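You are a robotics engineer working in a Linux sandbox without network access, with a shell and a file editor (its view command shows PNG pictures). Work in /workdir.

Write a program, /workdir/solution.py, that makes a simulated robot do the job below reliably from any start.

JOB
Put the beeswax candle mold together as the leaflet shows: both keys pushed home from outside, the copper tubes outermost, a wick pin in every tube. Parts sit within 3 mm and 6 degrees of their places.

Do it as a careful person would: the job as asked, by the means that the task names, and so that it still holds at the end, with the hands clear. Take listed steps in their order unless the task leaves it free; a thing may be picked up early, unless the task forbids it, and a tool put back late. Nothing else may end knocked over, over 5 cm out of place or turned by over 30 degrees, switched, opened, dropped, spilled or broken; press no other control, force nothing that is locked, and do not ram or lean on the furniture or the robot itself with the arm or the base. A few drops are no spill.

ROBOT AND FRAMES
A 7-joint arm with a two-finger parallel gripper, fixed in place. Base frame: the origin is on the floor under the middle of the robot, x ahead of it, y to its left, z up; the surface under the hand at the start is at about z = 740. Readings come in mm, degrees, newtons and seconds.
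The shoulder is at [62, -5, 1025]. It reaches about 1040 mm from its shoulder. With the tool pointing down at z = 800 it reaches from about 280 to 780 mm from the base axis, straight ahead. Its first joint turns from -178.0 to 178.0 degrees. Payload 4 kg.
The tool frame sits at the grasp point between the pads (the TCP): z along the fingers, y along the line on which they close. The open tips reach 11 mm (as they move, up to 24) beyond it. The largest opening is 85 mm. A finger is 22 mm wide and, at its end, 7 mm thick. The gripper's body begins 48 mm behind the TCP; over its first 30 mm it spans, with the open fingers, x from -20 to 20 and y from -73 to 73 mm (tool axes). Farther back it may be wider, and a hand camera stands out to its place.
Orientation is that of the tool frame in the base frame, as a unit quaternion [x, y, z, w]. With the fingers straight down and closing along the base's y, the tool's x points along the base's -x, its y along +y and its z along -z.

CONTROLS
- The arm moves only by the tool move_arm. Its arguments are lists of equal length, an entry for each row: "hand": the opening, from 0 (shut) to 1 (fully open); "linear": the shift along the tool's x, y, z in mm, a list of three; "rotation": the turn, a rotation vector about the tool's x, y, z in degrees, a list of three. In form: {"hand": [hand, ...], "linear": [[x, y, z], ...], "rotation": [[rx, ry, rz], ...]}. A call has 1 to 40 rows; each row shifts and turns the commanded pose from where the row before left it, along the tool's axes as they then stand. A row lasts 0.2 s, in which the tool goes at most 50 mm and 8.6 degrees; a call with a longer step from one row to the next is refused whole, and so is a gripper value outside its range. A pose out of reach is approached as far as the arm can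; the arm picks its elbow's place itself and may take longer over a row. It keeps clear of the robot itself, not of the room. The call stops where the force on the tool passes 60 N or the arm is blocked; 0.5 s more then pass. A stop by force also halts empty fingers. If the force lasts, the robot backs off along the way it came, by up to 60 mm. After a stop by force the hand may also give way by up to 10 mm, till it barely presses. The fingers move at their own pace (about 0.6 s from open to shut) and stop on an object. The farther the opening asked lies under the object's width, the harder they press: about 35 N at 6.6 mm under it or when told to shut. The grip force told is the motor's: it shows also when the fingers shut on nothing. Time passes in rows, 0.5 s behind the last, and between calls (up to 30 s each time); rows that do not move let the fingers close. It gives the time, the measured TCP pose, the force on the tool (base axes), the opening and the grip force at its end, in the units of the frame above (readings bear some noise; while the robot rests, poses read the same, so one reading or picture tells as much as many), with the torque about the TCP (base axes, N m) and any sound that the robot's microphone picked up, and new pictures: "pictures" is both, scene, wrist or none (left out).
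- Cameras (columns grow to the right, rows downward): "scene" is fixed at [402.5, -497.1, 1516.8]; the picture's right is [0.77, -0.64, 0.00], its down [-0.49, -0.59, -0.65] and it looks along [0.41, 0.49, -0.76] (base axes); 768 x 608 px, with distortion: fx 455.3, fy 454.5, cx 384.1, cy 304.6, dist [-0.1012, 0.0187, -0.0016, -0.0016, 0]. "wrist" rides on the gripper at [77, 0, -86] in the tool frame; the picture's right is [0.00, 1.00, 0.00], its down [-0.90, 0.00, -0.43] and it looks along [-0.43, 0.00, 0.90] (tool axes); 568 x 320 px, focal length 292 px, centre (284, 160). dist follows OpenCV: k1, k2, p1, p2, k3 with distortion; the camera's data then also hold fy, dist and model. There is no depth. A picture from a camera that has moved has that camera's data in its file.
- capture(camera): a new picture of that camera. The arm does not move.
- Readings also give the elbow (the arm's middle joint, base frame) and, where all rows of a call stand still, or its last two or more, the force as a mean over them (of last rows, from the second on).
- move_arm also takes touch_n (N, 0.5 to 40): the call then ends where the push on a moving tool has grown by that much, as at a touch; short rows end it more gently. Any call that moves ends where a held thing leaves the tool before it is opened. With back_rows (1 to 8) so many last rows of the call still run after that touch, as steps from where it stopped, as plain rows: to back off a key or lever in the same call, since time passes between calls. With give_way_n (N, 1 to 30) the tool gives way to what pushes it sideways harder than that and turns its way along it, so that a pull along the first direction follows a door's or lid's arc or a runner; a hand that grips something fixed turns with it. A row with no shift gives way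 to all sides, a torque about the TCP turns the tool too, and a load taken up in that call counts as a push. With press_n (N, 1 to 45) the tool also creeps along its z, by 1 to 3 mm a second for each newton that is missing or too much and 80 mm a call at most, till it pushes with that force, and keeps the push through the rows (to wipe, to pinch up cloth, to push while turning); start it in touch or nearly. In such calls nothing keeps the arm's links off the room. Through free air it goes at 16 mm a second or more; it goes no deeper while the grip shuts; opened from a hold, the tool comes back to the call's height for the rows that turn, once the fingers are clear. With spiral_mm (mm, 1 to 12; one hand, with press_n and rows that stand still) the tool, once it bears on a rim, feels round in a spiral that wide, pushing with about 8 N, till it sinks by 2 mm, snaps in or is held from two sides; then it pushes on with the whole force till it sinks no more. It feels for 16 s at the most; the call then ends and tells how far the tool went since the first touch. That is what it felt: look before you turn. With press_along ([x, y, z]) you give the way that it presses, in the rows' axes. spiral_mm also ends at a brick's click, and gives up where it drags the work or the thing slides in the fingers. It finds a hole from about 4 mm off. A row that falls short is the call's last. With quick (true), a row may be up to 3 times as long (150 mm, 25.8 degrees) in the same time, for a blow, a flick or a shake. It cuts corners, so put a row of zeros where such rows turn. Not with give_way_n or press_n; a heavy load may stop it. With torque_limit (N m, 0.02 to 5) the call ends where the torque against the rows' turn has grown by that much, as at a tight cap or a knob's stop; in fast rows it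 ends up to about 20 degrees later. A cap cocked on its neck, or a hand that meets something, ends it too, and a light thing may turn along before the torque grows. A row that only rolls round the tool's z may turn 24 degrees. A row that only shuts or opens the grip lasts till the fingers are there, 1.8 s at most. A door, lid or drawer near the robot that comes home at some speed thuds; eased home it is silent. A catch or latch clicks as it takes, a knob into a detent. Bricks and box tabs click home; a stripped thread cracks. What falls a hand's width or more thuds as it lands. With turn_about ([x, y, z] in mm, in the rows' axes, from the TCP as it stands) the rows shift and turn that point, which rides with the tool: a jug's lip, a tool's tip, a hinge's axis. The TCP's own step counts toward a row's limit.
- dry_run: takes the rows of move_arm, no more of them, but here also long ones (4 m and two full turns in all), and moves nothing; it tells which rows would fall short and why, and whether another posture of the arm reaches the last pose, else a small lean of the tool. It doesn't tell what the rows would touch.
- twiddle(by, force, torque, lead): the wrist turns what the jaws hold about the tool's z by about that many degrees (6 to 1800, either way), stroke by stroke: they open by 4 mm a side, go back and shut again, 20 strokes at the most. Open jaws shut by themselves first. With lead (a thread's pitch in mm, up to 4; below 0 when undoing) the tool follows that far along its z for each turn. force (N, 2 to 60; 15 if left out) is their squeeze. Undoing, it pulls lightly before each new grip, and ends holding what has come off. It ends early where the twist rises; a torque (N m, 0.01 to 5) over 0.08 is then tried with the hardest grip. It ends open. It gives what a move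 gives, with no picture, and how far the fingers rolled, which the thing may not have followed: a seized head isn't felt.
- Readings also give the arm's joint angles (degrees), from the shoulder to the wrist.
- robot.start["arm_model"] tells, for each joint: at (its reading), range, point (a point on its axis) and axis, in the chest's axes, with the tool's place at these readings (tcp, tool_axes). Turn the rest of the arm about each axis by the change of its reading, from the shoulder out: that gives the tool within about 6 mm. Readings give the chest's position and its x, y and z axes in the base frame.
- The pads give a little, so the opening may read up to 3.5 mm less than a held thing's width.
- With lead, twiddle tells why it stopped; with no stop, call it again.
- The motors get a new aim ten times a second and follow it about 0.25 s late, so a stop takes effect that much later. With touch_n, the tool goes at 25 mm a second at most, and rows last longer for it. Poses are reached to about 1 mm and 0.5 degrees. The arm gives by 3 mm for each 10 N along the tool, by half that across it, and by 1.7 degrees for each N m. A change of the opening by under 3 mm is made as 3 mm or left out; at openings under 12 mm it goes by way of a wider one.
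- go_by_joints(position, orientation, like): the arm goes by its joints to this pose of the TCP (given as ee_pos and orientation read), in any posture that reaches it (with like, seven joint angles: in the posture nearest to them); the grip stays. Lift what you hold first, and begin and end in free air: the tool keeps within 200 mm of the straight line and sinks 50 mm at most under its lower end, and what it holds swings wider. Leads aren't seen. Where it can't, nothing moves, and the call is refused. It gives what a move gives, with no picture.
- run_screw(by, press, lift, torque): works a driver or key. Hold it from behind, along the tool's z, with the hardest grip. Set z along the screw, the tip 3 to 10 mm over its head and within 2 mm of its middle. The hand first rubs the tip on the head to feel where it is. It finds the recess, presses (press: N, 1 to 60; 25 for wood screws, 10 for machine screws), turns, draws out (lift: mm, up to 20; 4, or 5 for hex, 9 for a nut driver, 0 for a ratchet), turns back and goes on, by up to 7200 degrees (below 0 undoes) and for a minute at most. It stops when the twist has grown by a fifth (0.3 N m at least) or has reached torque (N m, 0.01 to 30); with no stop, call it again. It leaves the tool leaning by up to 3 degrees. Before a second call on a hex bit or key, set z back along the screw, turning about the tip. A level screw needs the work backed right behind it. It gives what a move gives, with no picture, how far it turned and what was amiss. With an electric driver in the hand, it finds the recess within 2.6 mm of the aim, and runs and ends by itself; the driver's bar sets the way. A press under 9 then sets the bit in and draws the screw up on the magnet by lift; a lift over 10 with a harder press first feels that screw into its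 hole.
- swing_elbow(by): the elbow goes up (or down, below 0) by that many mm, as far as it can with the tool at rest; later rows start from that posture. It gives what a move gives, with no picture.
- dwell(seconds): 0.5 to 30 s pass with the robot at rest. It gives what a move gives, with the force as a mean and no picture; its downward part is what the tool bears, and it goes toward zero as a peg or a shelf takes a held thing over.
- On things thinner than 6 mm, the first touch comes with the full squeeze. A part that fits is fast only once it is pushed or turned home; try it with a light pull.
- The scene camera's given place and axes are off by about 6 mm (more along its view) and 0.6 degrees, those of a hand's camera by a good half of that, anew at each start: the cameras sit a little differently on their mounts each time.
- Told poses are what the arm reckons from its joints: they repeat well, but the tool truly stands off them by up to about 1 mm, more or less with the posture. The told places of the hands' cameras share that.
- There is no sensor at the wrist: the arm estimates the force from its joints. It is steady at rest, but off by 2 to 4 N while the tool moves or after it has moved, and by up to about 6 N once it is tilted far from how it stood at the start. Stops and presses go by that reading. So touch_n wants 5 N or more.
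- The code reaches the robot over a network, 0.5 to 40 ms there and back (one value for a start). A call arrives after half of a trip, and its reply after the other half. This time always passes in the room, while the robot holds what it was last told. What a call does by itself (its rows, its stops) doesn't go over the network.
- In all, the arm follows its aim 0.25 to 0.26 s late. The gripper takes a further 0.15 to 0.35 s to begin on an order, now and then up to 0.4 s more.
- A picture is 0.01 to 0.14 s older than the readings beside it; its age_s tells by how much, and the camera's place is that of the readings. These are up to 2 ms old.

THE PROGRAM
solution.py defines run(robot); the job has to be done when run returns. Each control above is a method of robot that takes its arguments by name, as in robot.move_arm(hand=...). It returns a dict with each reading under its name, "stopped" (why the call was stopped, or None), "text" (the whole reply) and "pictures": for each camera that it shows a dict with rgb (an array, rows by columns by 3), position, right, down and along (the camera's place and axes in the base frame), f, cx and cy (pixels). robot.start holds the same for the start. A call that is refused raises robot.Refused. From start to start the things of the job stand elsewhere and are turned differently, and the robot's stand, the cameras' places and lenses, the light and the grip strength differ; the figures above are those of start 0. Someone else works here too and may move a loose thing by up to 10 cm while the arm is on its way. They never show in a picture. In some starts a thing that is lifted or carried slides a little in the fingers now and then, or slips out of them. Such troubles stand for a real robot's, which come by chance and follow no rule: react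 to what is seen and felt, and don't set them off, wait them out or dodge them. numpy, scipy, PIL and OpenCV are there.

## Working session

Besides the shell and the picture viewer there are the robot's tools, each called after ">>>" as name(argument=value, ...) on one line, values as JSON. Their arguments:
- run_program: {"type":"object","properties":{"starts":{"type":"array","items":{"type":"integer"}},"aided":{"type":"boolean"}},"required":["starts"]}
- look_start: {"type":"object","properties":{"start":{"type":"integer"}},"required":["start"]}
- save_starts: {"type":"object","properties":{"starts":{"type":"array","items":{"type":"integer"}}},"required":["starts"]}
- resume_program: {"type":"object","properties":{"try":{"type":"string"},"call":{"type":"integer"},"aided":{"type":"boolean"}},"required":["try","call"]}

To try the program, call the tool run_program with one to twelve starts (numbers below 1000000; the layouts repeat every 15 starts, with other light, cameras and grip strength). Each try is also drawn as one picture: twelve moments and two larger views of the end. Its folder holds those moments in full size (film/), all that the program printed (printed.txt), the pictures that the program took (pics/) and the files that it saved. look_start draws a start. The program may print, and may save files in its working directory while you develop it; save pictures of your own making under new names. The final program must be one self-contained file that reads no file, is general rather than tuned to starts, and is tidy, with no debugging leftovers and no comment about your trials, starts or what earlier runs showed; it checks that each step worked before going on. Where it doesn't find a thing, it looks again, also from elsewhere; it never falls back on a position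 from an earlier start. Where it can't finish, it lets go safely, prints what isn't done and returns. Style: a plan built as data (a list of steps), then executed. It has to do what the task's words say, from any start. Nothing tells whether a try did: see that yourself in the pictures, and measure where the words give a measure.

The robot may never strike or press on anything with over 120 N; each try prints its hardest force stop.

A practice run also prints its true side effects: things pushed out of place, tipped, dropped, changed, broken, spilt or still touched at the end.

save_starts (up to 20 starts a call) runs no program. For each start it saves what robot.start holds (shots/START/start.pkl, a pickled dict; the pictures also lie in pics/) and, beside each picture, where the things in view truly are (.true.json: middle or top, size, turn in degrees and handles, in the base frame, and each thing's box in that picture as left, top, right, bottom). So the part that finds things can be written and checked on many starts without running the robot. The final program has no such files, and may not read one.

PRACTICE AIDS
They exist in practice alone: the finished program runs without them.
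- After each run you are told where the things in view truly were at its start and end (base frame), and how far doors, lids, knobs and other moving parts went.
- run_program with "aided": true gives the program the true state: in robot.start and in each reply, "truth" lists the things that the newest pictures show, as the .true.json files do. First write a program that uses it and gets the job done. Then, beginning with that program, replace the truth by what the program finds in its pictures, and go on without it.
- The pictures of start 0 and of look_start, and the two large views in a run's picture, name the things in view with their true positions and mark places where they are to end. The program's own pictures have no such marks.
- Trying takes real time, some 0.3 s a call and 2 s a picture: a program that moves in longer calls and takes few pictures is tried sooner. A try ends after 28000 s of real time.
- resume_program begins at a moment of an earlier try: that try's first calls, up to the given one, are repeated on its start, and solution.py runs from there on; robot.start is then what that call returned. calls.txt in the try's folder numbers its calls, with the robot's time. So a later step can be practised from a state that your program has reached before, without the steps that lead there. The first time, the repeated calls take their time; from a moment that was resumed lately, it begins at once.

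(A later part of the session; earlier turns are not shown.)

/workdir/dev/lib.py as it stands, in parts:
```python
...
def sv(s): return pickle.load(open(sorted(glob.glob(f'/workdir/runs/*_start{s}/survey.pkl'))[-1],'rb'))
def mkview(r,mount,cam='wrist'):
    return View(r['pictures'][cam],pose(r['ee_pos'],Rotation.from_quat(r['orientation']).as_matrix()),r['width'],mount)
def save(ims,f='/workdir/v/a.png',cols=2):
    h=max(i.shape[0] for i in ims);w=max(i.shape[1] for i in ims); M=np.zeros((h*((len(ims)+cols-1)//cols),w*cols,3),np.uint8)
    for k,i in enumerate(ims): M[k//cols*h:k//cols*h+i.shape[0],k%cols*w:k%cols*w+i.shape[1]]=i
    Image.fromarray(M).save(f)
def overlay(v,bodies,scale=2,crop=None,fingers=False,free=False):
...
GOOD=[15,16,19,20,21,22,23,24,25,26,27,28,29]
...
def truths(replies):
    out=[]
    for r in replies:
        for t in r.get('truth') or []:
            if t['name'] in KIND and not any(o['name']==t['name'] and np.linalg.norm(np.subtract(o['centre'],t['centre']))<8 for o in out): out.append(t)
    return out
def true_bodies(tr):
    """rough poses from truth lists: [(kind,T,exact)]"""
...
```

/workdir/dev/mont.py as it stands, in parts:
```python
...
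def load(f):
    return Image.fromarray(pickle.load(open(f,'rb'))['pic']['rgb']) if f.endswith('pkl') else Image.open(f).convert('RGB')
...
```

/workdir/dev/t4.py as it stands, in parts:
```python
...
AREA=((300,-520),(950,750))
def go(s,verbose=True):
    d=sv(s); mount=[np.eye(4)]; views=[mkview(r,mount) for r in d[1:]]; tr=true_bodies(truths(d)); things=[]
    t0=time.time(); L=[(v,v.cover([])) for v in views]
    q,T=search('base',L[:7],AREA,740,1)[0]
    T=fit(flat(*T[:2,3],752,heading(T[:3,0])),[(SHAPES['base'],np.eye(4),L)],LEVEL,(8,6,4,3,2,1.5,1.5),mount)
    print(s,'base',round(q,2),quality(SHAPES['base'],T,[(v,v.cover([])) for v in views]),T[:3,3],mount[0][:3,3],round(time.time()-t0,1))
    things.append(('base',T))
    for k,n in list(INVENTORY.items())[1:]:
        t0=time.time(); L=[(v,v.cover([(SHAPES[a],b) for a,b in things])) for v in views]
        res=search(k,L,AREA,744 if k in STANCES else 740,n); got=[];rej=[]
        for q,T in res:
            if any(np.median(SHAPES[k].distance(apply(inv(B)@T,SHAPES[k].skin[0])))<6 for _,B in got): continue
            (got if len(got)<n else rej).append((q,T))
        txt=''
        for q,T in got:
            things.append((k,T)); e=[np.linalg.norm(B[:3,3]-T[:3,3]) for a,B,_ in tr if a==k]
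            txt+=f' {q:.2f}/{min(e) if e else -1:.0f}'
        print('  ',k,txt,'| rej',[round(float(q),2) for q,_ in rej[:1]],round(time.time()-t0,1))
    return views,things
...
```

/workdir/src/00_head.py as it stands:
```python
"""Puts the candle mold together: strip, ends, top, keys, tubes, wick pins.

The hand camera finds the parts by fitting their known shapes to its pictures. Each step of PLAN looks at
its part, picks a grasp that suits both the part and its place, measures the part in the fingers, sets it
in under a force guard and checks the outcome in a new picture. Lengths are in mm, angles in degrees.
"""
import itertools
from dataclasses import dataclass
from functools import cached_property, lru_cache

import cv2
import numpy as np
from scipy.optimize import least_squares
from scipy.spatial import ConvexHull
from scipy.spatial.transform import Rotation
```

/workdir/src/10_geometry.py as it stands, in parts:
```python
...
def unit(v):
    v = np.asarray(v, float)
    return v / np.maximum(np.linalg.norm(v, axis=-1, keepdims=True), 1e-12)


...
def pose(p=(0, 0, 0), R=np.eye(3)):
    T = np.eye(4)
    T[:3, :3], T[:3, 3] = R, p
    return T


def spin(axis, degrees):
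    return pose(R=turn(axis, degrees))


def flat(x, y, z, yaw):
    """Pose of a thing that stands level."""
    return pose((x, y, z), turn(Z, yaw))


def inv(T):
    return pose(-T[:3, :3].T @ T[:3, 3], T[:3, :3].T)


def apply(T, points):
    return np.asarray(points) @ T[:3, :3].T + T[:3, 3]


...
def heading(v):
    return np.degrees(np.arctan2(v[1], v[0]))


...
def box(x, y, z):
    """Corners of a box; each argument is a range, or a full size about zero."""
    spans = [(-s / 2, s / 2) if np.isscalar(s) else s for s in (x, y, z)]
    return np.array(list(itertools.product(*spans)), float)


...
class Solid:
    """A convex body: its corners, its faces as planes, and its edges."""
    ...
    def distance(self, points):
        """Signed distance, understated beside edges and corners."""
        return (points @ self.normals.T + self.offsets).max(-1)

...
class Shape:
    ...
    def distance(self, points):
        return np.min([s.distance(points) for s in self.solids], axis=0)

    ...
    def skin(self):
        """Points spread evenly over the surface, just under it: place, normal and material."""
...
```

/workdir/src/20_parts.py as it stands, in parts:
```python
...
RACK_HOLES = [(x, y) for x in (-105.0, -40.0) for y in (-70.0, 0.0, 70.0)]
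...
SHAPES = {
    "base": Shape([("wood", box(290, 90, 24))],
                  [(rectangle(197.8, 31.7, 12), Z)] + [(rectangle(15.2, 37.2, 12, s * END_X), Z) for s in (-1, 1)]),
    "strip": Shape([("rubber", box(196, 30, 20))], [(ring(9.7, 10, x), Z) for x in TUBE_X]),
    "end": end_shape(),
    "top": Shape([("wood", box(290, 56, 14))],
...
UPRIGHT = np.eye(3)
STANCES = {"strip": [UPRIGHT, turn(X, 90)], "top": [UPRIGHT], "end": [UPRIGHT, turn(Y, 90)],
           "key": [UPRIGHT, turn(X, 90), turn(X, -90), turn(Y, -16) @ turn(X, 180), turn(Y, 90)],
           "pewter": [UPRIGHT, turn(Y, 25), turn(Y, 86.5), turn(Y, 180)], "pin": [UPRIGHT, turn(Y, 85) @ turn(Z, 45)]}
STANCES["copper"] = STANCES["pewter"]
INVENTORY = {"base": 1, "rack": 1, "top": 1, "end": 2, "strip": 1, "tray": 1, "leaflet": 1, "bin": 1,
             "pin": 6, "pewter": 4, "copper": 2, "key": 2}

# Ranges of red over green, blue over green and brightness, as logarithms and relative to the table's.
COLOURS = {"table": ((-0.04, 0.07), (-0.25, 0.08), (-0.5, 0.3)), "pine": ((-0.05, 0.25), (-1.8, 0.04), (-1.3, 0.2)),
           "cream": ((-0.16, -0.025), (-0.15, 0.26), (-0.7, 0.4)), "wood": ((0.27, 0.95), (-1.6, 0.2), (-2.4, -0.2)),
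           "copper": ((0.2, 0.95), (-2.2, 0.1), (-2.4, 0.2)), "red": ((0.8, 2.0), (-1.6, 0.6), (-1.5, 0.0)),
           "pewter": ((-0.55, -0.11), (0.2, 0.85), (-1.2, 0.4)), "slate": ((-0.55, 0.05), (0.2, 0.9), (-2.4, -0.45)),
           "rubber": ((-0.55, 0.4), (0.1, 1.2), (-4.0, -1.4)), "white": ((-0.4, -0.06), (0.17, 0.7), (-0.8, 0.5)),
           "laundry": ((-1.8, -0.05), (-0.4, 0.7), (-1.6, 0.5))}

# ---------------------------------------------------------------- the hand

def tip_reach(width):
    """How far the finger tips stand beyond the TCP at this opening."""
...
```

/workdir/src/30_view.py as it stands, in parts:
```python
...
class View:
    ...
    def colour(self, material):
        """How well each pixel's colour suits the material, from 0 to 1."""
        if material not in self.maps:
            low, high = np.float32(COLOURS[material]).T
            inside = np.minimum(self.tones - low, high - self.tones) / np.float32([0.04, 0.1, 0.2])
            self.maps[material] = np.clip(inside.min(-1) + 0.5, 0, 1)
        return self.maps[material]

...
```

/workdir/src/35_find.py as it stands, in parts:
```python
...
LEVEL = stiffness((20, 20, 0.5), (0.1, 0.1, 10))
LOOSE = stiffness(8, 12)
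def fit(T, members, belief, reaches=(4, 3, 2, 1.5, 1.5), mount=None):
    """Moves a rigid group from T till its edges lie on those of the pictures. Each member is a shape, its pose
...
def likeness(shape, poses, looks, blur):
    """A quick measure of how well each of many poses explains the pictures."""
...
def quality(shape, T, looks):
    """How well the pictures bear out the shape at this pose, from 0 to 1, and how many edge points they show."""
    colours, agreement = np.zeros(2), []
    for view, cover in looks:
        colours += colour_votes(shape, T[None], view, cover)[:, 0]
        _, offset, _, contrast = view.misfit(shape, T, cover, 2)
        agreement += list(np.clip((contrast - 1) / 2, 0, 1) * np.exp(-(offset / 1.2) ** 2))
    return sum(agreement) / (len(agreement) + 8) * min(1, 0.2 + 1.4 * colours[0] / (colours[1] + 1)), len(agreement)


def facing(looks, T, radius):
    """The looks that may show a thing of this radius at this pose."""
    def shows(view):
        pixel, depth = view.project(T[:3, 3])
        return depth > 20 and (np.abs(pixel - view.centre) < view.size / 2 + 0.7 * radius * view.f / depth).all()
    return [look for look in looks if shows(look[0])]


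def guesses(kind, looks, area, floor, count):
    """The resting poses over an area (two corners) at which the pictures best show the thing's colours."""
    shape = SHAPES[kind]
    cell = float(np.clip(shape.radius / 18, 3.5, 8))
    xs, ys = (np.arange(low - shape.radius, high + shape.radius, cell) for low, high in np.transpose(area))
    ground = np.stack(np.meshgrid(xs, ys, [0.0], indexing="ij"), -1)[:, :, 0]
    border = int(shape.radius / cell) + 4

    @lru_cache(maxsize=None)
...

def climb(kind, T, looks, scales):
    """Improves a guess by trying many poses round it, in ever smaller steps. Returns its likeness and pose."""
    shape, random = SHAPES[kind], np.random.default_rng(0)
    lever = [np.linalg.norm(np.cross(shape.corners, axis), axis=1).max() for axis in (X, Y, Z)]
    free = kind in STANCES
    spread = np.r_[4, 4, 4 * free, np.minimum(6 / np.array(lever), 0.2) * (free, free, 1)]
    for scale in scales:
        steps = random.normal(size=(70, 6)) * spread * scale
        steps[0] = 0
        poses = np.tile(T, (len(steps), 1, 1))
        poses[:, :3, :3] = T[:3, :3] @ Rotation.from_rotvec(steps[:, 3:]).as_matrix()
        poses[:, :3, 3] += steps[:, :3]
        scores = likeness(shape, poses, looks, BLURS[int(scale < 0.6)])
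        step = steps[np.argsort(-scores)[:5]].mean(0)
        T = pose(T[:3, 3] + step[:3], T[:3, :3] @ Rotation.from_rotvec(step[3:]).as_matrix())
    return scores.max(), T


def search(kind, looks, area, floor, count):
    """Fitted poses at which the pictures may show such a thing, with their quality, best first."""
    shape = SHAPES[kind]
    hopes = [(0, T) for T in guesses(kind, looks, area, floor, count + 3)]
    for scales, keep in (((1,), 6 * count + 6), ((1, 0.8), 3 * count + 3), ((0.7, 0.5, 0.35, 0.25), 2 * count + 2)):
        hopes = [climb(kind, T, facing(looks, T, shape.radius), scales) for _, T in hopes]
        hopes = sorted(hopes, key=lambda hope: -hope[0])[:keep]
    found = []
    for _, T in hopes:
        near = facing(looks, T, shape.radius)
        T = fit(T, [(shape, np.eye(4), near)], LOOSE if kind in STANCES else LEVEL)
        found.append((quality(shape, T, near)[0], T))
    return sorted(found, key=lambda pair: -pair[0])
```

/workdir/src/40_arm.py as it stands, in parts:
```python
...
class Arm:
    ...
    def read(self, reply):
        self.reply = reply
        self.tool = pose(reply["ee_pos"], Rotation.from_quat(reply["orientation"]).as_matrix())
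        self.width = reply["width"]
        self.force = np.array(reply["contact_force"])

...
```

View /workdir/v/a.png

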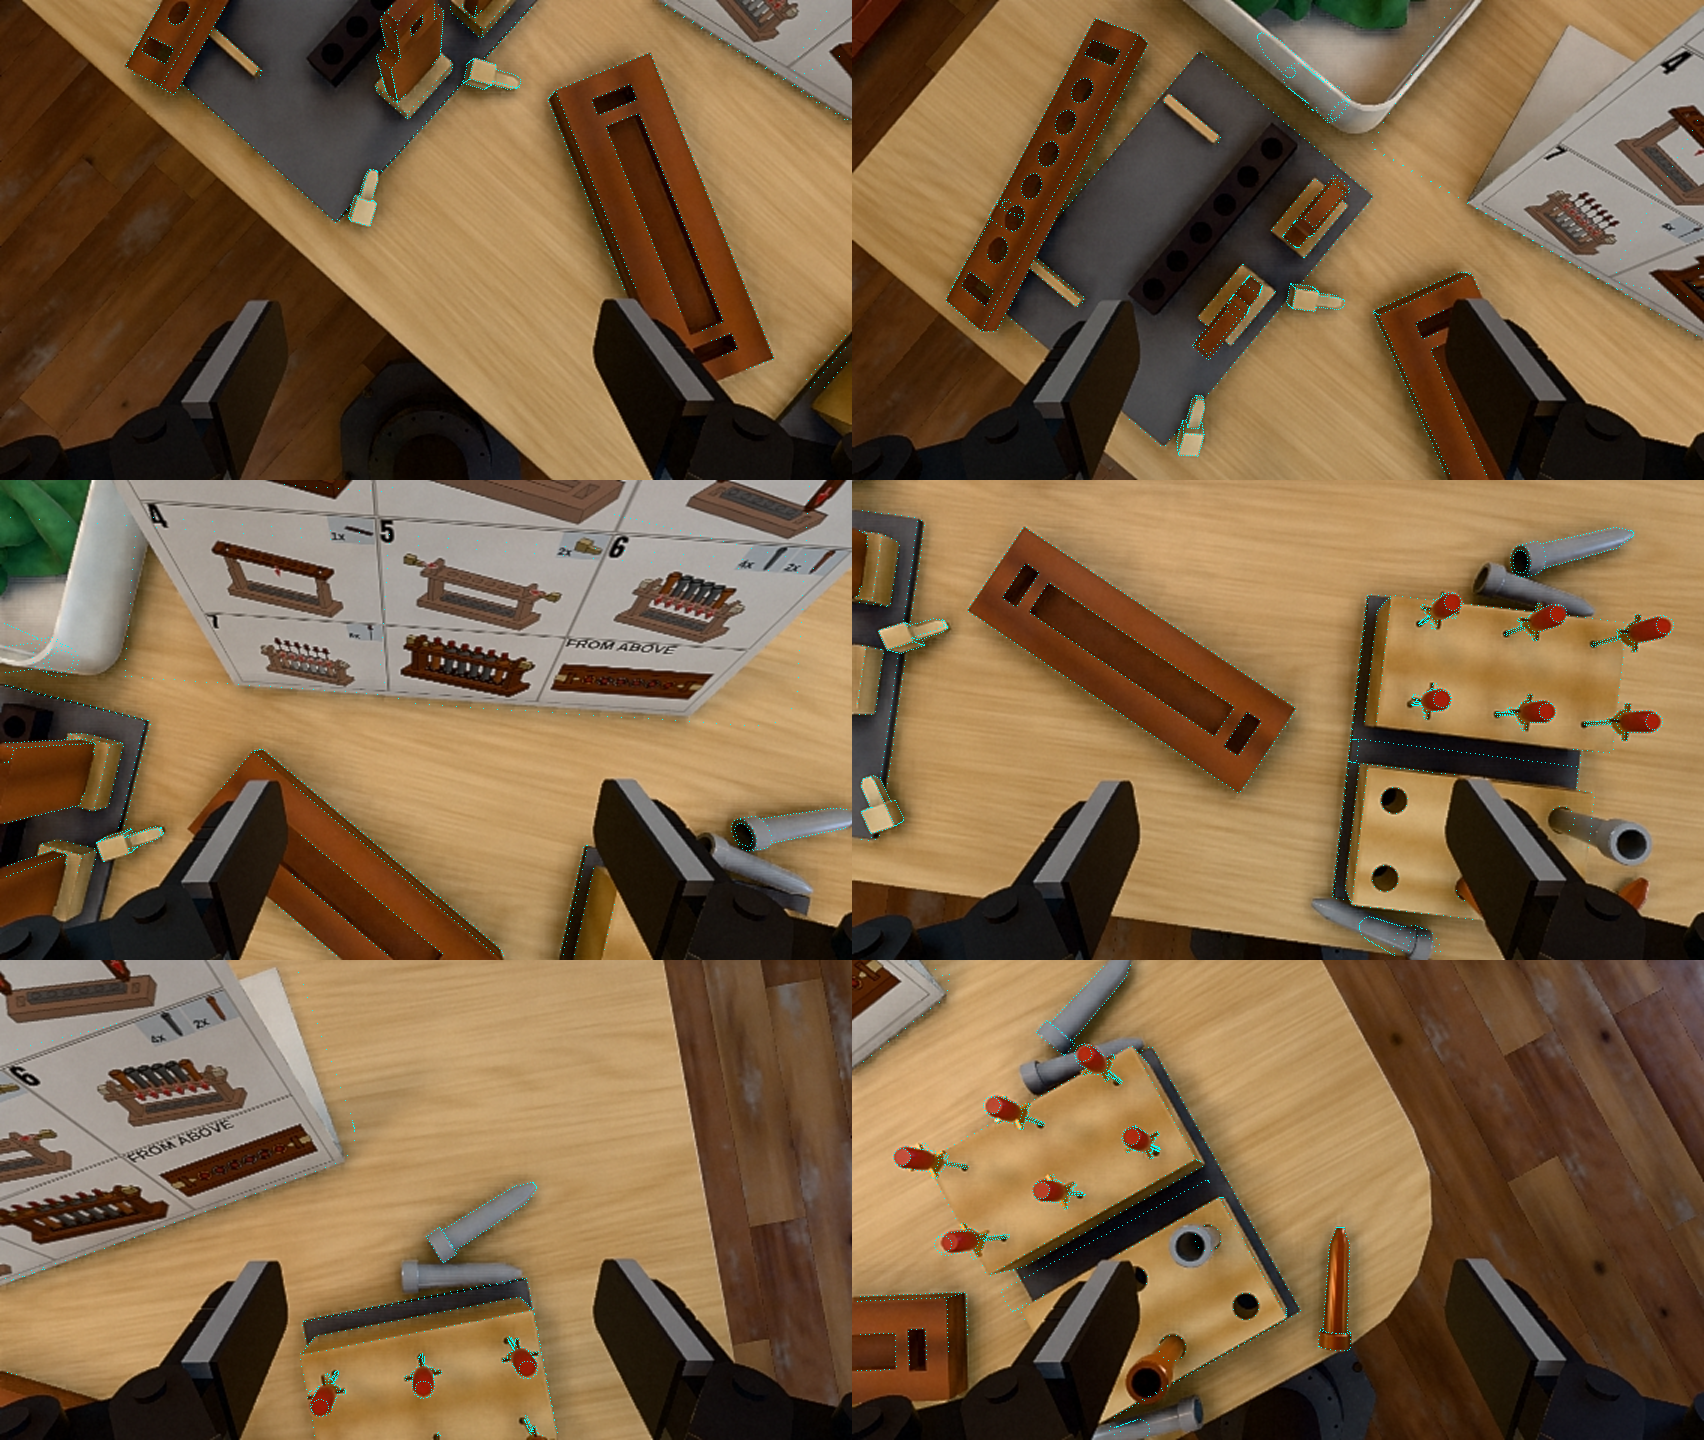

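```bash
cd /workdir && cat > dev/t3.py <<'E'
exec(open('/workdir/dev/lib.py').read())
d=sv(22); ims=[]
for i in(2,3,7):
    v=mkview(d[i],[np.eye(4)])
    for trio in(('rubber','table','pewter'),('copper','cream','white'),('slate','laundry','red')):
        ims.append((255*np.stack([v.colour(m) for m in trio],-1)).astype(np.uint8))
save(ims,cols=3)
E
python dev/t3.py
```

```text
(no output)
```

View /workdir/v/a.png

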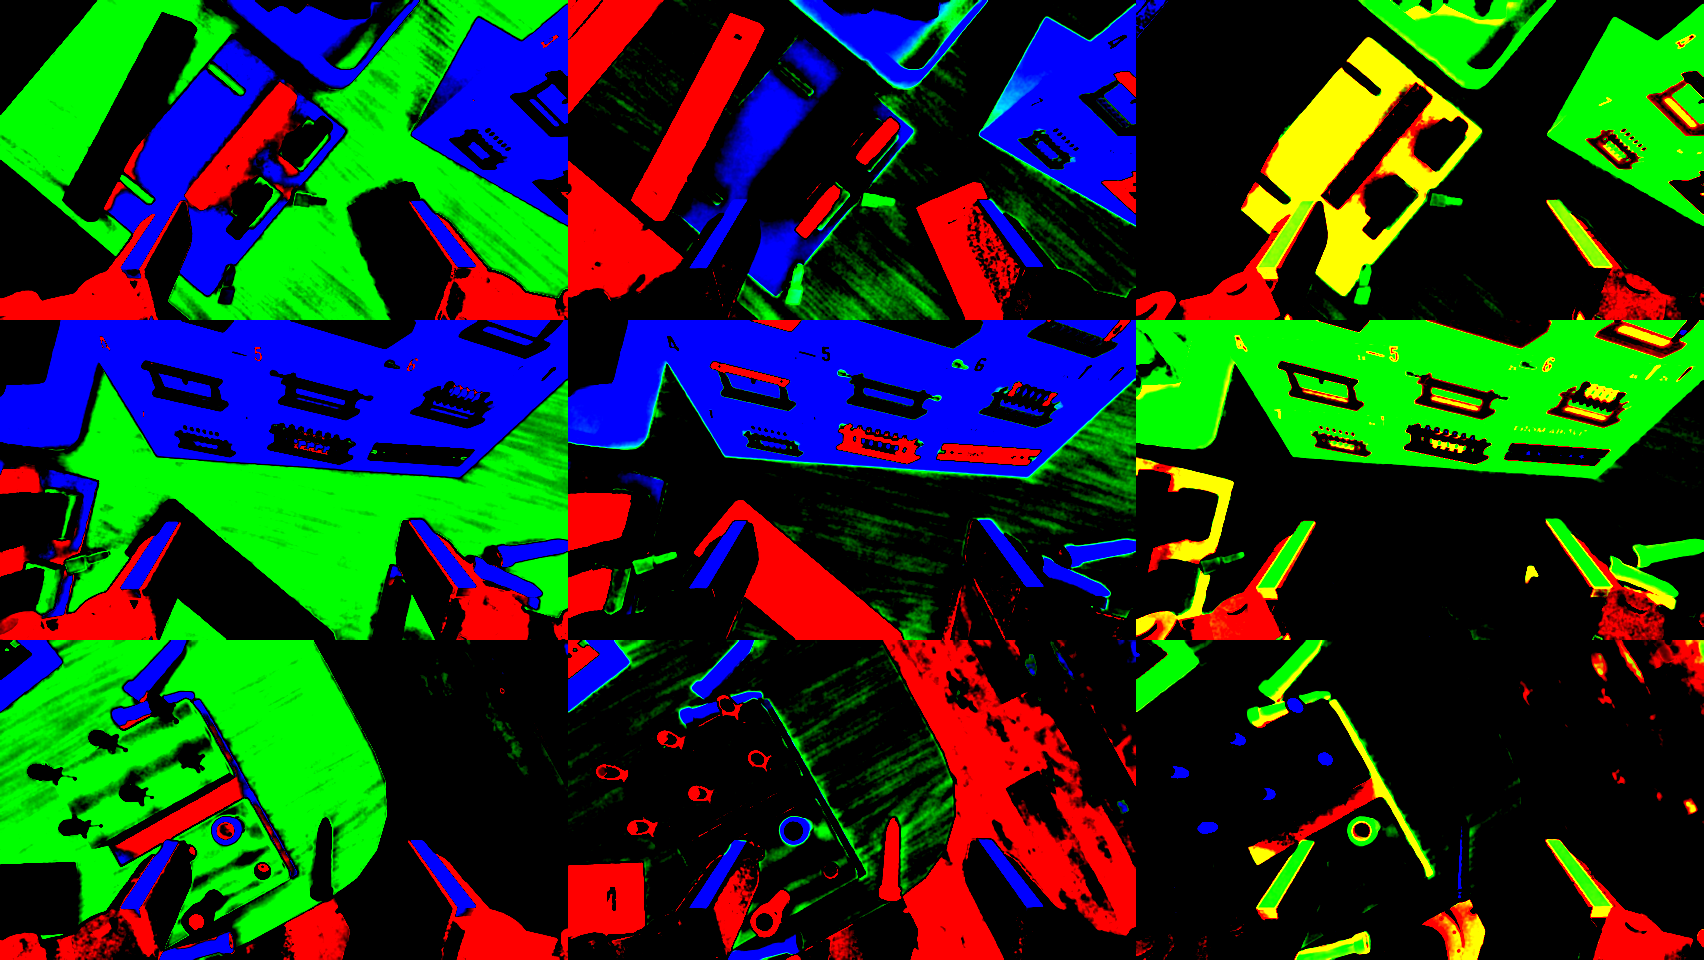

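```bash
cd /workdir && python - <<'E'
p='/workdir/src/20_parts.py'; s=open(p).read()
s=s.replace('"pewter": ((-0.55, -0.11), (0.2, 0.85), (-1.2, 0.4))','"pewter": ((-0.55, -0.09), (0.17, 0.85), (-0.9, 0.4))')
s=s.replace('"rubber": ((-0.55, 0.4), (0.1, 1.2), (-4.0, -1.4))','"rubber": ((-0.06, 0.45), (0.1, 0.9), (-2.7, -1.35))')
s=s.replace('"cream": ((-0.16, -0.025), (-0.15, 0.26), (-0.7, 0.4))','"cream": ((-0.16, -0.03), (-0.15, 0.24), (-0.7, 0.4))')
open(p,'w').write(s)
p='/workdir/src/35_find.py'; s=open(p).read()
i=s.index('def guesses'); j=s.index('def climb')
s=s[:i]+'''def colour_map(material, points, looks):
    """How well the pictures agree on the material at each of these points; 0.3 where none shows it."""
    votes = np.zeros((2,) + points.shape[:-1], np.float32)
    for view, cover in looks:
        seen, _, whole = view.seen(points, cover)
        votes += [seen * view.colour(material)[whole[..., 1], whole[..., 0]], seen]
    return (votes[0] + 0.1) / (votes[1] + 0.33)


def grid(low, high, cell):
    axes = [np.arange(a, b, cell) for a, b in zip(low[:2], high[:2])]
    return np.stack(np.meshgrid(*axes, [0.0], indexing="ij"), -1)[:, :, 0]


def guesses(kind, looks, area, floor):
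    """Resting poses within an area (a Solid) at which the pictures show the thing's colours."""
    shape = SHAPES[kind]
    cell = float(np.clip(shape.radius / 18, 3.5, 8))
    border = int(shape.radius / cell) + 4
    ground = grid(area.corners.min(0) - border * cell, area.corners.max(0) + border * cell, cell)
    centres = ground[border:-border, border:-border]
    outside = area.distance(centres + floor * Z) > 0
    layer = lru_cache(maxsize=None)(lambda material, z: colour_map(material, ground + z * Z, looks))

    def correlate(points, materials):
        total = np.zeros(outside.shape, np.float32)
        for (x, y, z), material in zip(points, materials):
            i, j = round(x / cell) + border, round(y / cell) + border
            total += layer(material, 10 * round(z / 10))[i:i + total.shape[0], j:j + total.shape[1]]
        return total / len(points)

    found = []
    points, normals, materials = shape.skin
    for stance in STANCES.get(kind, [UPRIGHT]):
        height = floor - (shape.corners @ stance[2]).min()
        own = np.flatnonzero((normals @ stance[2] > -0.1) & np.isin(materials, list(COLOURS)))[:60]
        body = points[own] @ stance.T + height * Z
        halo = body + unit(body * (1, 1, 0) / (np.ptp(body, axis=0) + 1) ** 2) * np.ptp(body, axis=0)[:2].min()
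        halo = np.clip(halo, body.min(0) - (9, 9, 0), body.max(0) + (9, 9, 0))[:30]
        is_round = kind in ROUND and abs(stance[2, 2]) > 0.99
        yaws = np.arange(0, 1 if is_round else 360, np.degrees(1.6 * cell / np.linalg.norm(body[:, :2], axis=1).max()))
        scores = np.array([correlate(body @ R.T, materials[own]) - 0.4 * correlate(halo @ R.T, materials[own]) - outside
                           for R in (turn(Z, yaw) for yaw in yaws)])
        peaks = np.argwhere((scores > 0.2) & (scores >= maximum_filter(scores, 3, mode="wrap")))
        found += [pose(centres[i, j] + height * Z, turn(Z, yaws[k]) @ stance)
                  for k, i, j in peaks[np.argsort(-scores[tuple(peaks.T)])[:250]]]
    return found


'''+s[j:]
i=s.index('def search')
s=s[:i]+'''def best_apart(shape, hopes, count):
    """The best of (score, pose) pairs, without those that nearly repeat a better one."""
    ends = shape.corners[[shape.corners[:, k].argmax() for k in np.argsort(-np.ptp(shape.corners, axis=0))[:1]]]
    kept, marks = [], []
    for score, T in sorted(hopes, key=lambda hope: -hope[0]):
        mark = np.r_[T[:3, 3], apply(T, ends * (np.abs(ends) == np.abs(ends).max())).ravel()]
        if len(kept) < count and all(np.abs(mark - other).max() > 7 for other in marks):
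            kept.append((score, T))
            marks.append(mark)
    return kept


def search(kind, looks, area, floor, count, hints=()):
    """Fitted poses at which the pictures may show such a thing, with their quality, best first."""
    shape = SHAPES[kind]
    poses = np.array(guesses(kind, looks, area, floor) + list(hints)).reshape(-1, 4, 4)
    hopes = zip(likeness(shape, poses, looks, BLURS[0]), poses)
    for scales, keep in (((1, 0.8), 8 * count + 8), ((0.7, 0.5, 0.35, 0.25), 3 * count + 3)):
        hopes = [climb(kind, T, facing(looks, T, shape.radius), scales) for _, T in best_apart(shape, hopes, keep)]
    found = []
    for _, T in best_apart(shape, hopes, 2 * count + 2):
        near = facing(looks, T, shape.radius)
        T = fit(T, [(shape, np.eye(4), near)], LOOSE if kind in STANCES else LEVEL)
        found.append((quality(shape, T, near)[0], T))
    return sorted(found, key=lambda pair: -pair[0])


def table_top(looks, height):
    """The table's outline, a little widened, as a tall Solid."""
    ground = grid((200, -800), (1050, 900), 10) + height * Z
    wood = cv2.morphologyEx(np.uint8(colour_map("table", ground, looks) > 0.6), cv2.MORPH_OPEN, np.ones((3, 3)))
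    return Solid((ground[wood > 0][:, None] + box(30, 30, 600)).reshape(-1, 3))
'''
open(p,'w').write(s)
p='/workdir/src/20_parts.py'; s=open(p).read()
s=s.replace('INVENTORY =','ROUND = ("pewter", "copper", "pin")\nINVENTORY =')
open(p,'w').write(s)
p='/workdir/src/00_head.py'; s=open(p).read()
s=s.replace('from scipy.optimize import least_squares','from scipy.ndimage import maximum_filter')
open(p,'w').write(s)
p='/workdir/dev/t4.py'; s=open(p).read()
s=s.replace("L=[(v,v.cover([])) for v in views]\n","L=[(v,v.cover([])) for v in views]; AREA=table_top(L,740)\n",1)
s=s.replace("res=search(k,L,AREA,744 if k in STANCES else 740,n);","rack=[b for a,b in things if a=='rack']; hints=[rack[0]@pose((x,y,62)) for x,y in RACK_HOLES] if k in('pewter','copper') else []\n        res=search(k,L,AREA,744 if k in STANCES else 740,n,hints);")
open(p,'w').write(s)
E
python dev/t4.py 22
```

```text
22 base 0.69 (np.float64(0.941137433006892), 2399) [538.09 211.13 751.87] [-4.74  4.88  1.08] 2.3
   rack  0.79/2 | rej [0.18] 2.9
   top  0.83/1 | rej [0.35] 0.9
   end  0.75/1 0.63/344 | rej [0.54] 2.6
   strip  0.43/7 | rej [0.14] 2.5
   tray  0.76/1 | rej [] 1.7
   leaflet  0.71/-1 | rej [0.51] 2.2
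   bin  0.45/-1 | rej [] 1.4
   pin  0.62/3 0.59/4 0.58/65 0.58/3 0.55/1 0.53/65 | rej [0.36] 2.4
   pewter  0.87/1 0.80/1 0.66/188 0.59/408 | rej [0.55] 2.3
   copper  0.74/3 0.61/428 | rej [0.57] 1.6
   key  0.62/22 0.60/5 | rej [0.5] 2.2
```

```bash
cd /workdir && cat > dev/t5.py <<'E'
exec(open('/workdir/dev/lib.py').read())
s=int(sys.argv[1]); d=sv(s); mount=[np.eye(4)]; views=[mkview(r,mount) for r in d[1:]]; tr=true_bodies(truths(d))
L=[(v,v.cover([])) for v in views]; AREA=table_top(L,740)
T=[b for a,b,_ in tr if a=='base'][0]
T=fit(T,[(SHAPES['base'],np.eye(4),L)],LEVEL,(8,6,4,3,2,1.5,1.5),mount)
for k in sys.argv[2:]:
    order=list(INVENTORY); known=[(SHAPES[a],b) for a,b,t in tr if order.index(a)<order.index(k) and t<6]
    L=[(v,v.cover(known)) for v in views]; sh=SHAPES[k]
    G=np.array(guesses(k,L,AREA,744)); lk=likeness(sh,G,L,BLURS[0]); o=np.argsort(-lk); G=G[o]; lk=lk[o]
    print(k,len(G),'top',[(G[i,:3,3].round().tolist(),round(float(lk[i]),2)) for i in range(4)])
    for a,B,t in tr:
        if a!=k: continue
        e=np.linalg.norm(G[:,:3,3]-B[:3,3],axis=1); i=np.flatnonzero(e<12)[:5]
        print('  true',B[:3,3],round(heading(B[:3,0])),t,'rank',[(int(j),round(float(e[j])),round(heading(G[j,:3,0])),round(float(G[j,2,2]),1),round(float(lk[j]),2)) for j in i])
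        if t<6: print('     at truth',likeness(sh,B[None],L,4.),likeness(sh,B[None],L,1.5),quality(sh,fit(B,[(sh,np.eye(4),L)],LOOSE),L))
        for j in i[:2]:
            sc,C=climb(k,G[j],L,(1,.8,.7,.5,.35,.25)); F=fit(C,[(sh,np.eye(4),L)],LOOSE); print('     climb',round(sc,2),C[:3,3],F[:3,3],round(heading(F[:3,0])),np.round(quality(sh,F,L),2))
E
python dev/t5.py 22 end strip key pewter
```

```text
end 500 top [([750.0, 144.0, 811.0], 0.68), ([524.0, 224.0, 751.0], 0.67), ([589.0, 461.0, 811.0], 0.63), ([490.0, 465.0, 811.0], 0.61)]
  true [488. 464. 816.] -90 0 rank [(3, 5, -88, 1.0, 0.61), (13, 6, 99, 1.0, 0.53)]
     at truth [0.67] [0.44] (np.float64(0.7376791034858913), 460)
     climb 0.49 [488.16 463.   816.51] [488.41 463.53 815.87] -90 [  0.74 460.  ]
     climb 0.48 [487.98 463.08 815.75] [488.41 463.53 815.86] 90 [  0.74 460.  ]
  true [588. 464. 816.] -90 0 rank [(2, 6, 87, 1.0, 0.63), (7, 6, -88, 1.0, 0.58)]
     at truth [0.67] [0.4] (np.float64(0.7197284194466013), 364)
     climb 0.43 [588.87 463.08 816.14] [588.63 463.25 816.64] 90 [  0.7 361. ]
     climb 0.44 [589.47 462.4  814.65] [588.88 463.21 816.12] -90 [  0.69 369.  ]
strip 500 top [([533.0, 529.0, 754.0], 0.34), ([516.0, -91.0, 754.0], 0.29), ([505.0, 529.0, 754.0], 0.28), ([566.0, 529.0, 754.0], 0.27)]
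  true [534. 528. 758.] 0 0 rank [(0, 4, -4, 1.0, 0.34), (4, 7, 177, 0.0, 0.27), (5, 2, 0, 0.0, 0.27), (7, 6, 176, 1.0, 0.27), (16, 10, 5, 0.0, 0.25)]
     at truth [0.4] [0.29] (np.float64(0.7858707024551649), 467)
     climb 0.29 [533.41 527.01 758.42] [533.69 527.09 757.37] 0 [  0.79 467.  ]
     climb 0.34 [531.81 532.95 761.17] [532.89 532.69 760.47] 178 [  0.47 222.  ]
key 1250 top [([382.0, 424.0, 752.0], 0.63), ([379.0, 428.0, 754.0], 0.6), ([536.0, 410.0, 754.0], 0.53), ([382.0, 420.0, 753.0], 0.53)]
  true [537. 411. 754.] 120 13 rank [(2, 1, 116, 1.0, 0.53), (5, 2, 113, -1.0, 0.51), (7, 4, 129, 0.0, 0.48), (11, 7, -71, -1.0, 0.45), (21, 6, 103, 0.0, 0.4)]
     climb 0.38 [537.42 408.67 756.97] [537.41 410.05 753.05] 120 [  0.66 796.  ]
     climb 0.37 [536.98 410.   752.7 ] [537.44 410.77 751.99] 122 [  0.63 729.  ]
  true [381. 424. 756.] -156 22 rank [(0, 4, -146, -1.0, 0.63), (1, 4, -140, 1.0, 0.6), (3, 5, -167, 0.0, 0.53), (4, 5, -128, 0.0, 0.52), (10, 7, 38, -1.0, 0.46)]
     climb 0.47 [379.94 423.54 750.45] [380.15 423.68 750.32] -152 [  0.64 466.  ]
     climb 0.48 [381.06 423.37 755.95] [381.12 423.45 755.04] -155 [  0.78 511.  ]
pewter 1000 top [([690.0, -168.0, 756.0], 0.84), ([330.0, -34.0, 756.0], 0.66), ([782.0, 144.0, 794.0], 0.63), ([334.0, -28.0, 756.0], 0.62)]
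  true [331. -30. 751.] -12 87 rank [(1, 7, -99, 0.1, 0.66), (3, 6, -99, 0.1, 0.62), (26, 8, 77, 0.1, 0.55), (30, 5, 83, 0.1, 0.54)]
     climb 0.51 [330.21 -29.4  754.39] [331.02 -29.09 753.76] 166 [  0.76 286.  ]
     climb 0.54 [330.52 -29.95 754.7 ] [330.67 -29.29 752.63] -23 [  0.77 288.  ]
  true [ 694. -171.  751.] -158 87 rank [(0, 7, 113, 0.1, 0.84), (21, 6, -69, 0.1, 0.57)]
     climb 0.72 [ 693.08 -170.25  752.65] [ 693.49 -171.33  751.59] 43 [  0.87 554.  ]
     climb 0.43 [ 693.09 -170.65  751.16] [ 693.26 -171.05  751.62] -175 [  0.47 555.  ]
  true [ 646. -142.  751.] 172 87 rank []
  true [ 451. -168.  802.] -89 0 rank []
     at truth [0.57] [0.41] (np.float64(0.6925508610757622), 132)
```

```bash
cd /workdir && python - <<'E'
p='/workdir/src/20_parts.py'; s=open(p).read()
s=s.replace('''INVENTORY = {"base": 1, "rack": 1, "top": 1, "end": 2, "strip": 1, "tray": 1, "leaflet": 1, "bin": 1,
             "pin": 6, "pewter": 4, "copper": 2, "key": 2}
''','''INVENTORY = {"base": 1, "rack": 1, "leaflet": 1, "top": 1, "end": 2, "strip": 1, "tray": 1, "bin": 1,
             "pin": 6, "pewter": 4, "copper": 2, "key": 2}
HALF_TURN = [np.eye(4), spin(Z, 180)]
SYMMETRY = {"base": HALF_TURN, "strip": HALF_TURN, "top": HALF_TURN, "end": HALF_TURN, "bin": HALF_TURN,
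            "pin": [spin(Z, a) for a in range(0, 360, 90)]}
''')
s+='''
'''
s=s.replace('''

# ---------------------------------------------------------------- the hand''','''

def apart(kind, poses, T):
    """How far any corner of a thing at each of these poses is from where T puts it, symmetry allowed for."""
    corners = SHAPES[kind].corners
    marks = box(*np.column_stack([corners.min(0), corners.max(0)])) * ((0, 0, 1) if kind in ROUND else 1)
    placed = marks @ poses[..., :3, :3].mT + poses[..., None, :3, 3]
    return np.min([np.linalg.norm(placed - apply(T @ S, marks), axis=-1).max(-1)
                   for S in SYMMETRY.get(kind, [np.eye(4)])], axis=0)


# ---------------------------------------------------------------- the hand''')
open(p,'w').write(s.rstrip()+'\n')
p='/workdir/src/35_find.py'; s=open(p).read()
i=s.index('def best_apart'); j=s.index('def table_top')
s=s[:i]+'''def best_apart(kind, scores, poses, count):
    """The best poses, without those that nearly repeat a better one."""
    poses, kept = np.array(poses).reshape(-1, 4, 4)[np.argsort(-np.array(scores))], []
    while len(poses) and len(kept) < count:
        kept.append(poses[0])
        poses = poses[apart(kind, poses, poses[0]) > 8]
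    return kept


def buried(shape, poses, bodies):
    """For each pose, the share of the shape that would be inside other bodies."""
    points = shape.skin[0][:40] @ poses[..., :3, :3].mT + poses[..., None, :3, 3]
    inside = np.zeros(points.shape[:-1], bool)
    for other, T in bodies:
        near = np.linalg.norm(points - T[:3, 3], axis=-1) < other.radius
        inside[near] |= other.distance(apply(inv(T), points[near])) < -1
    return inside.mean(-1)


def search(kind, views, bodies, area, floor, count, hints=()):
    """Fitted poses at which the pictures may show such a thing among the bodies, with their quality, best first."""
    shape, looks = SHAPES[kind], [(view, view.cover(bodies)) for view in views]
    poses = np.array(guesses(kind, looks, area, floor) + list(hints)).reshape(-1, 4, 4)
    poses = poses[buried(shape, poses, bodies) < 0.5]
    scores = likeness(shape, poses, looks, BLURS[0])
    for scales, keep in (((1, 0.8), 6 * count + 10), ((0.7, 0.5, 0.35, 0.25), 2 * count + 5)):
        climbed = [climb(kind, T, facing(looks, T, shape.radius), scales) for T in best_apart(kind, scores, poses, keep)]
        scores, poses = [score for score, _ in climbed], [T for _, T in climbed]
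    found = []
    for T in best_apart(kind, scores, poses, 2 * count + 3):
        near = facing(looks, T, shape.radius)
        T = fit(T, [(shape, np.eye(4), near)], LOOSE if kind in STANCES else LEVEL)
        found.append((quality(shape, T, near), T))
    return sorted(found, key=lambda pair: -pair[0])


'''+s[j:]
s=s.replace('''from 0 to 1, and how many edge points they show."""''','''from 0 to 1."""''')
s=s.replace("return sum(agreement) / (len(agreement) + 8) * min(1, 0.2 + 1.4 * colours[0] / (colours[1] + 1)), len(agreement)","return sum(agreement) / (len(agreement) + 20) * min(1, 0.1 + 1.5 * colours[0] / (colours[1] + 1))")
s=s.replace("[:250]]","[:400]]")
open(p,'w').write(s)
E
cat > dev/t4.py <<'E'
exec(open('/workdir/dev/lib.py').read())
def go(s,verbose=True):
    d=sv(s); mount=[np.eye(4)]; views=[mkview(r,mount) for r in d[1:]]; tr=true_bodies(truths(d)); things=[]
    t0=time.time(); L=[(v,v.cover([])) for v in views]; AREA=table_top(L,740)
    q,T=search('base',views[:7],[],AREA,740,1)[0]
    T=fit(flat(*T[:2,3],752,heading(T[:3,0])),[(SHAPES['base'],np.eye(4),L)],LEVEL,(8,6,4,3,2,1.5,1.5),mount)
    things.append(('base',T)); line=f'{s} base {q:.2f}'
    for k,n in list(INVENTORY.items())[1:]:
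        B=[(SHAPES[a],b) for a,b in things]
        rack=[b for a,b in things if a=='rack']; hints=[rack[0]@pose((x,y,62)) for x,y in RACK_HOLES] if k in('pewter','copper') else []
        res=search(k,views,B,AREA,744 if k in STANCES else 740,n,hints); got=[];rej=[]
        for q,T in res:
            if buried(SHAPES[k],T,[(SHAPES[k],b) for _,b in got])>0.05 or any(apart(k,T,b)<20 for _,b in got): continue
            (got if len(got)<n else rej).append((q,T))
        line+=f' {k[:3]}'
        for q,T in got:
            things.append((k,T)); e=[np.linalg.norm(B[:3,3]-T[:3,3]) for a,B,_ in tr if a==k]
            line+=f' {100*q:.0f}'+('' if k=='pin' or not e or min(e)<3.5 else f'/{min(e):.0f}' if len(e)>=n or min(e)<30 else '?')
        if rej: line+=f'({100*rej[0][0]:.0f})'
    print(line,round(time.time()-t0),flush=True)
    pickle.dump((mount,things),open(f'/workdir/dev/found{s}.pkl','wb'))
    return views,things
for s in map(int,sys.argv[1:]):
    views,things=go(s)
save([overlay(v,[(SHAPES[a],b) for a,b in things],1.5) for v in [views[i] for i in(0,1,2,3,4,6)]])
E
export OMP_NUM_THREADS=1; python dev/t4.py 15 16 19 20 21 22 > v/o1 & python dev/t4.py 23 24 25 26 27 28 29 >v/o2; wait; cat v/o1 v/o2
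```

```text
15 base 0.75 rac 71 lea 67(59) top 79 end 64 58(54) str 57(17) tra 74(45) bin 37 pin 59 48 39 35 31 26(5) pew 55/393 52/340 51/418 48/15(35) cop 60 60?(48) key 77 3/421 26
16 base 0.70 rac 83(47) lea 73(58) top 91 end 80 48/401(47) str 64(21) tra 77(43) bin 46 pin 62 61 59 55 53 53(25) pew 83 81 50/453 41/518(32) cop 77 74?(48) key 79 77 26
19 base 0.49 rac 71 lea 53(40) top 87 end 59/232 57(53) str 41/594 tra 69(32) bin 31(30) pin 49 44 38 36 35 35(33) pew 77 58 55/288 54/23(52) cop 78? 63(44) key 68/4 49/12 26
20 base 0.82 rac 81 lea 65(50) top 95 end 73 71(59) str 89(22) tra 83 bin 36 pin 55 51 51 50 50 49(21) pew 86 85 77/242 56/362(45) cop 71 65?(52) key 84 41/19 28
21 base 0.66 rac 44/144 lea 60(53) top 89(70) end 72 72(51) str 89(2) tra 74(45) bin 38(26) pin 57 57 53 52 52 40(21) pew 78 69/296 52/278 cop 83? 53?(45) key 85 47/19 27
22 base 0.66 rac 78(38) lea 70(51) top 81 end 73 64/714(61) str 41/7(12) tra 75 bin 37(32) pin 56 54 53 51 50 49(32) pew 85 78 73 61/187(53) cop 66 59?(53) key 79 61 31
23 base 0.82 rac 43/27 lea 67(48) top 88(68) end 71 70(46) str 86(19) tra 79 bin 43 pin 47 46 46 43 41 36(19) pew 83 81 71 63/271(59) cop 81? 74(62) key 84 82 27
24 base 0.80 rac 79 lea 77(76) top 88(69) end 66 65(29) str 80(9) tra 77(38) bin 32(30) pin 48 46 46 40 38 38(12) pew 82 78 59/387 51/170(46) cop 76? 64/7(40) key 83 74(61) 27
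25 base 0.59 rac 86 lea 75(56) top 92(73) end 77 73(52) str 60/384 tra 80(47) bin 33(26) pin 67 60 55 54 54 50(34) pew 81 76 63/358 60/236(59) cop 79? 71(52) key 82 26
26 base 0.72 rac 81(40) lea 68(53) top 93 end 79 78(56) str 87(27) tra 84(38) bin 41 pin 57 57 55 55 55 49(13) pew 85 83 58/436 55/335(53) cop 75? 68/15(58) key 86 85 26
27 base 0.65 rac 64 lea 70(56) top 79 end 71 63(39) str 51/398(42) tra 75 bin 52 pin 68 59 58 56 54 46(28) pew 80 80 63/197 63/458 cop 79/6 75?(50) key 76 25
28 base 0.76 rac 41/144 lea 74(63) top 78 end 67 55/130(50) str 26/614 tra 71(34) bin 44 pin 55 52 52 44 40 38(18) pew 83 67/388 56/435 55/455 cop 78? 64(43) key 79 78 30
29 base 0.75 rac 73 lea 70(59) top 67 end 63 61(48) str 63(6) tra 72(40) bin 26 pin 48 41 39 38 35 34(6) pew 78 66 58/534 54(53) cop 74? 69(43) key 67 25/601(8) 28
```

```bash
cd /workdir && cat > dev/t6.py <<'E'
exec(open('/workdir/dev/lib.py').read())
s=int(sys.argv[1]); mount,things=pickle.load(open(f'/workdir/dev/found{s}.pkl','rb')); views=[mkview(r,mount) for r in sv(s)[1:]]
print(mount[0][:3,3],[(k,T[:3,3].round().tolist()) for k,T in things if k in('pewter','copper','key','end','strip')])
save([overlay(views[int(i)],[(SHAPES[a],b) for a,b in things],1.5) for i in sys.argv[2:]])
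E
python dev/t6.py 15 1 3 4 6
```

```text
[-3.45  2.29 -5.67] [('end', [679.0, 363.0, 816.0]), ('end', [579.0, 363.0, 816.0]), ('strip', [625.0, 427.0, 757.0]), ('pewter', [834.0, 126.0, 749.0]), ('pewter', [856.0, -15.0, 755.0]), ('pewter', [818.0, 206.0, 751.0]), ('pewter', [458.0, -31.0, 753.0]), ('copper', [505.0, -198.0, 803.0]), ('copper', [546.0, -322.0, 751.0]), ('key', [495.0, 417.0, 758.0]), ('key', [860.0, -27.0, 749.0])]
```

View /workdir/v/a.png

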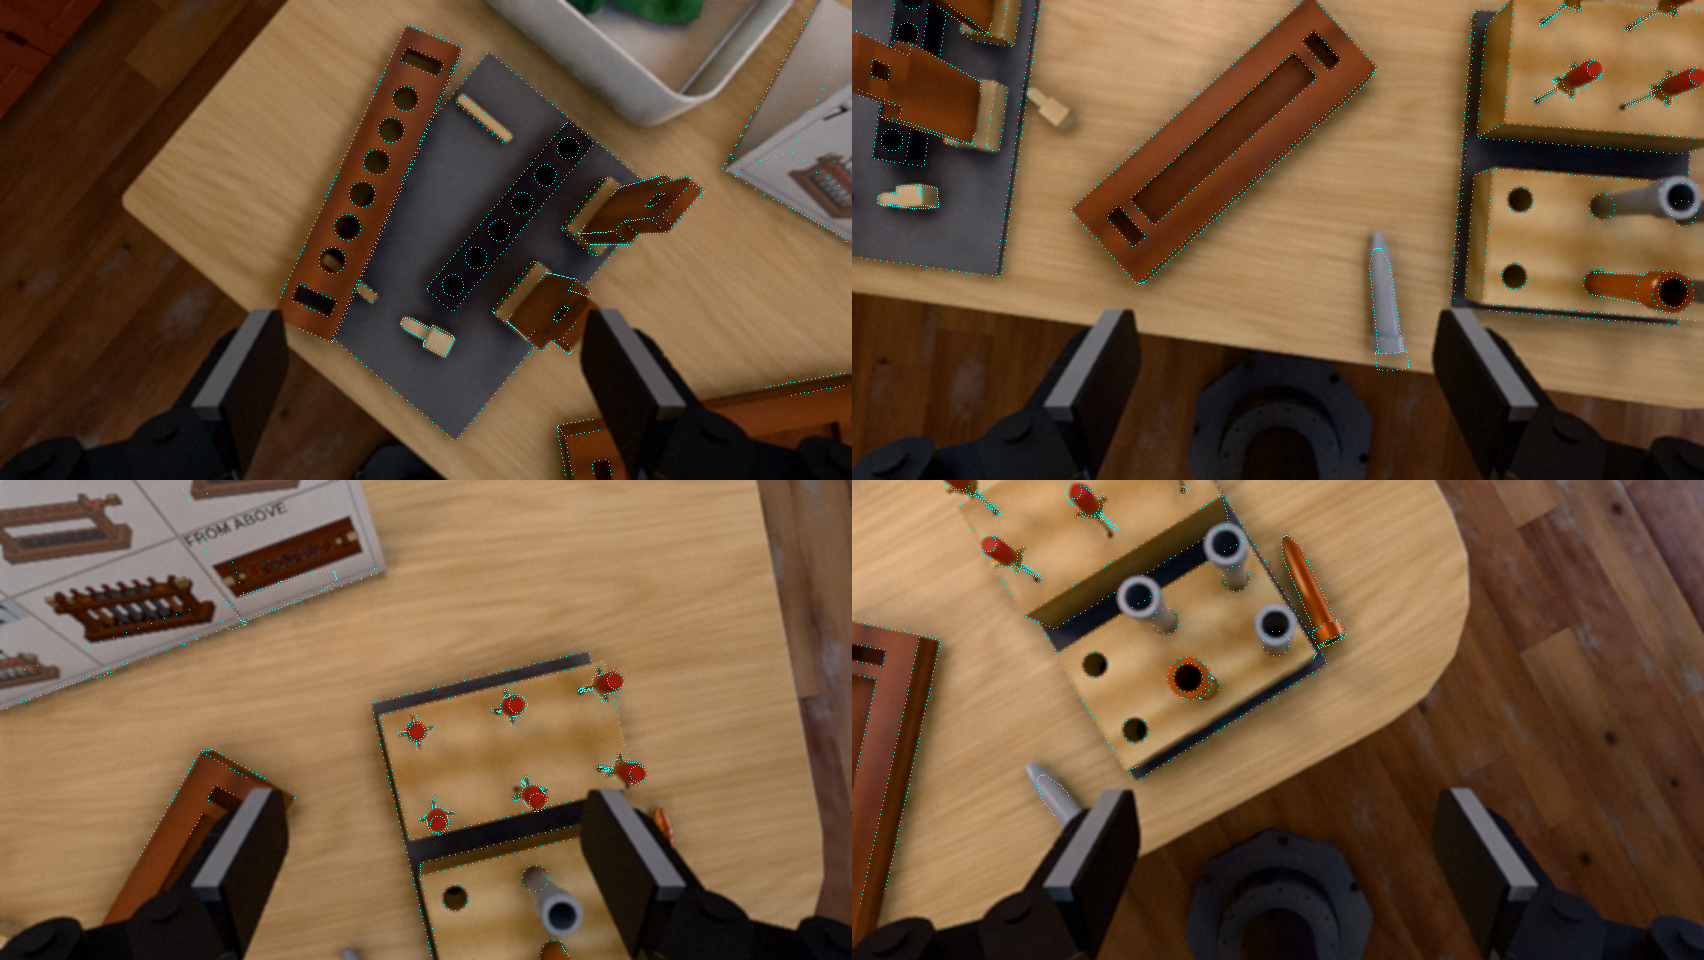

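```bash
cd /workdir
cat > dev/t3.py <<'E'
exec(open('/workdir/dev/lib.py').read())
ims=[]
for s in GOOD:
    d=sv(s); mount,_=pickle.load(open(f'/workdir/dev/found{s}.pkl','rb'))
    for a,T,tilt in true_bodies(truths(d)):
        if a!='key' or T[2,3]>752: continue
        out=[]
        for r in d[1:]:
            v=mkview(r,mount); P=apply(T,[(x,y,9.6) for x in(9,13,18) for y in(-4,0,4)]); ok,px,w=v.seen(P,v.cover([]))
            if not ok.all(): continue
            m=v.colour('table'); loc=cv2.GaussianBlur(v.tones*m[...,None],(0,0),20)/(cv2.GaussianBlur(m,(0,0),20)[...,None]+1e-3)
            out.append((v.tones-loc)[w[:,1],w[:,0]].mean(0)); 
            if len(out)==1:
                c=w[4]; rel=v.tones-loc
                im=np.clip(128+np.stack([-rel[...,0]*2000,rel[...,1]*700,rel[...,2]*700],-1),0,255).astype(np.uint8)
                ims.append(np.vstack([cv2.resize(cv2.getRectSubPix(i,(90,70),(float(c[0]),float(c[1]))),None,fx=2,fy=2) for i in(v.rgb,im)]))
        if out: print(s,len(out),np.min(out,0).round(3).tolist(),np.max(out,0).round(3).tolist())
save(ims,cols=9)
E
python dev/t3.py | sed -E 's/([0-9]+\.[0-9]{3})[0-9]+/\1/g'
```

```text
15 4 [-0.041, 0.029, 0.155] [-0.027, 0.059, 0.189]
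16 5 [-0.043, 0.039, 0.145] [-0.014, 0.063, 0.228]
16 6 [-0.096, 0.137, 0.268] [-0.083, 0.215, 0.361]
20 4 [-0.083, 0.165, 0.257] [-0.078, 0.172, 0.300]
21 4 [-0.035, 0.027, 0.119] [-0.014, 0.041, 0.165]
24 6 [-0.086, 0.137, 0.247] [-0.075, 0.173, 0.284]
25 5 [-0.078, 0.118, 0.200] [-0.064, 0.159, 0.263]
26 4 [-0.085, 0.141, 0.240] [-0.071, 0.189, 0.317]
27 7 [-0.076, 0.105, 0.181] [-0.061, 0.177, 0.291]
29 5 [-0.082, 0.107, 0.211] [-0.057, 0.152, 0.277]
```

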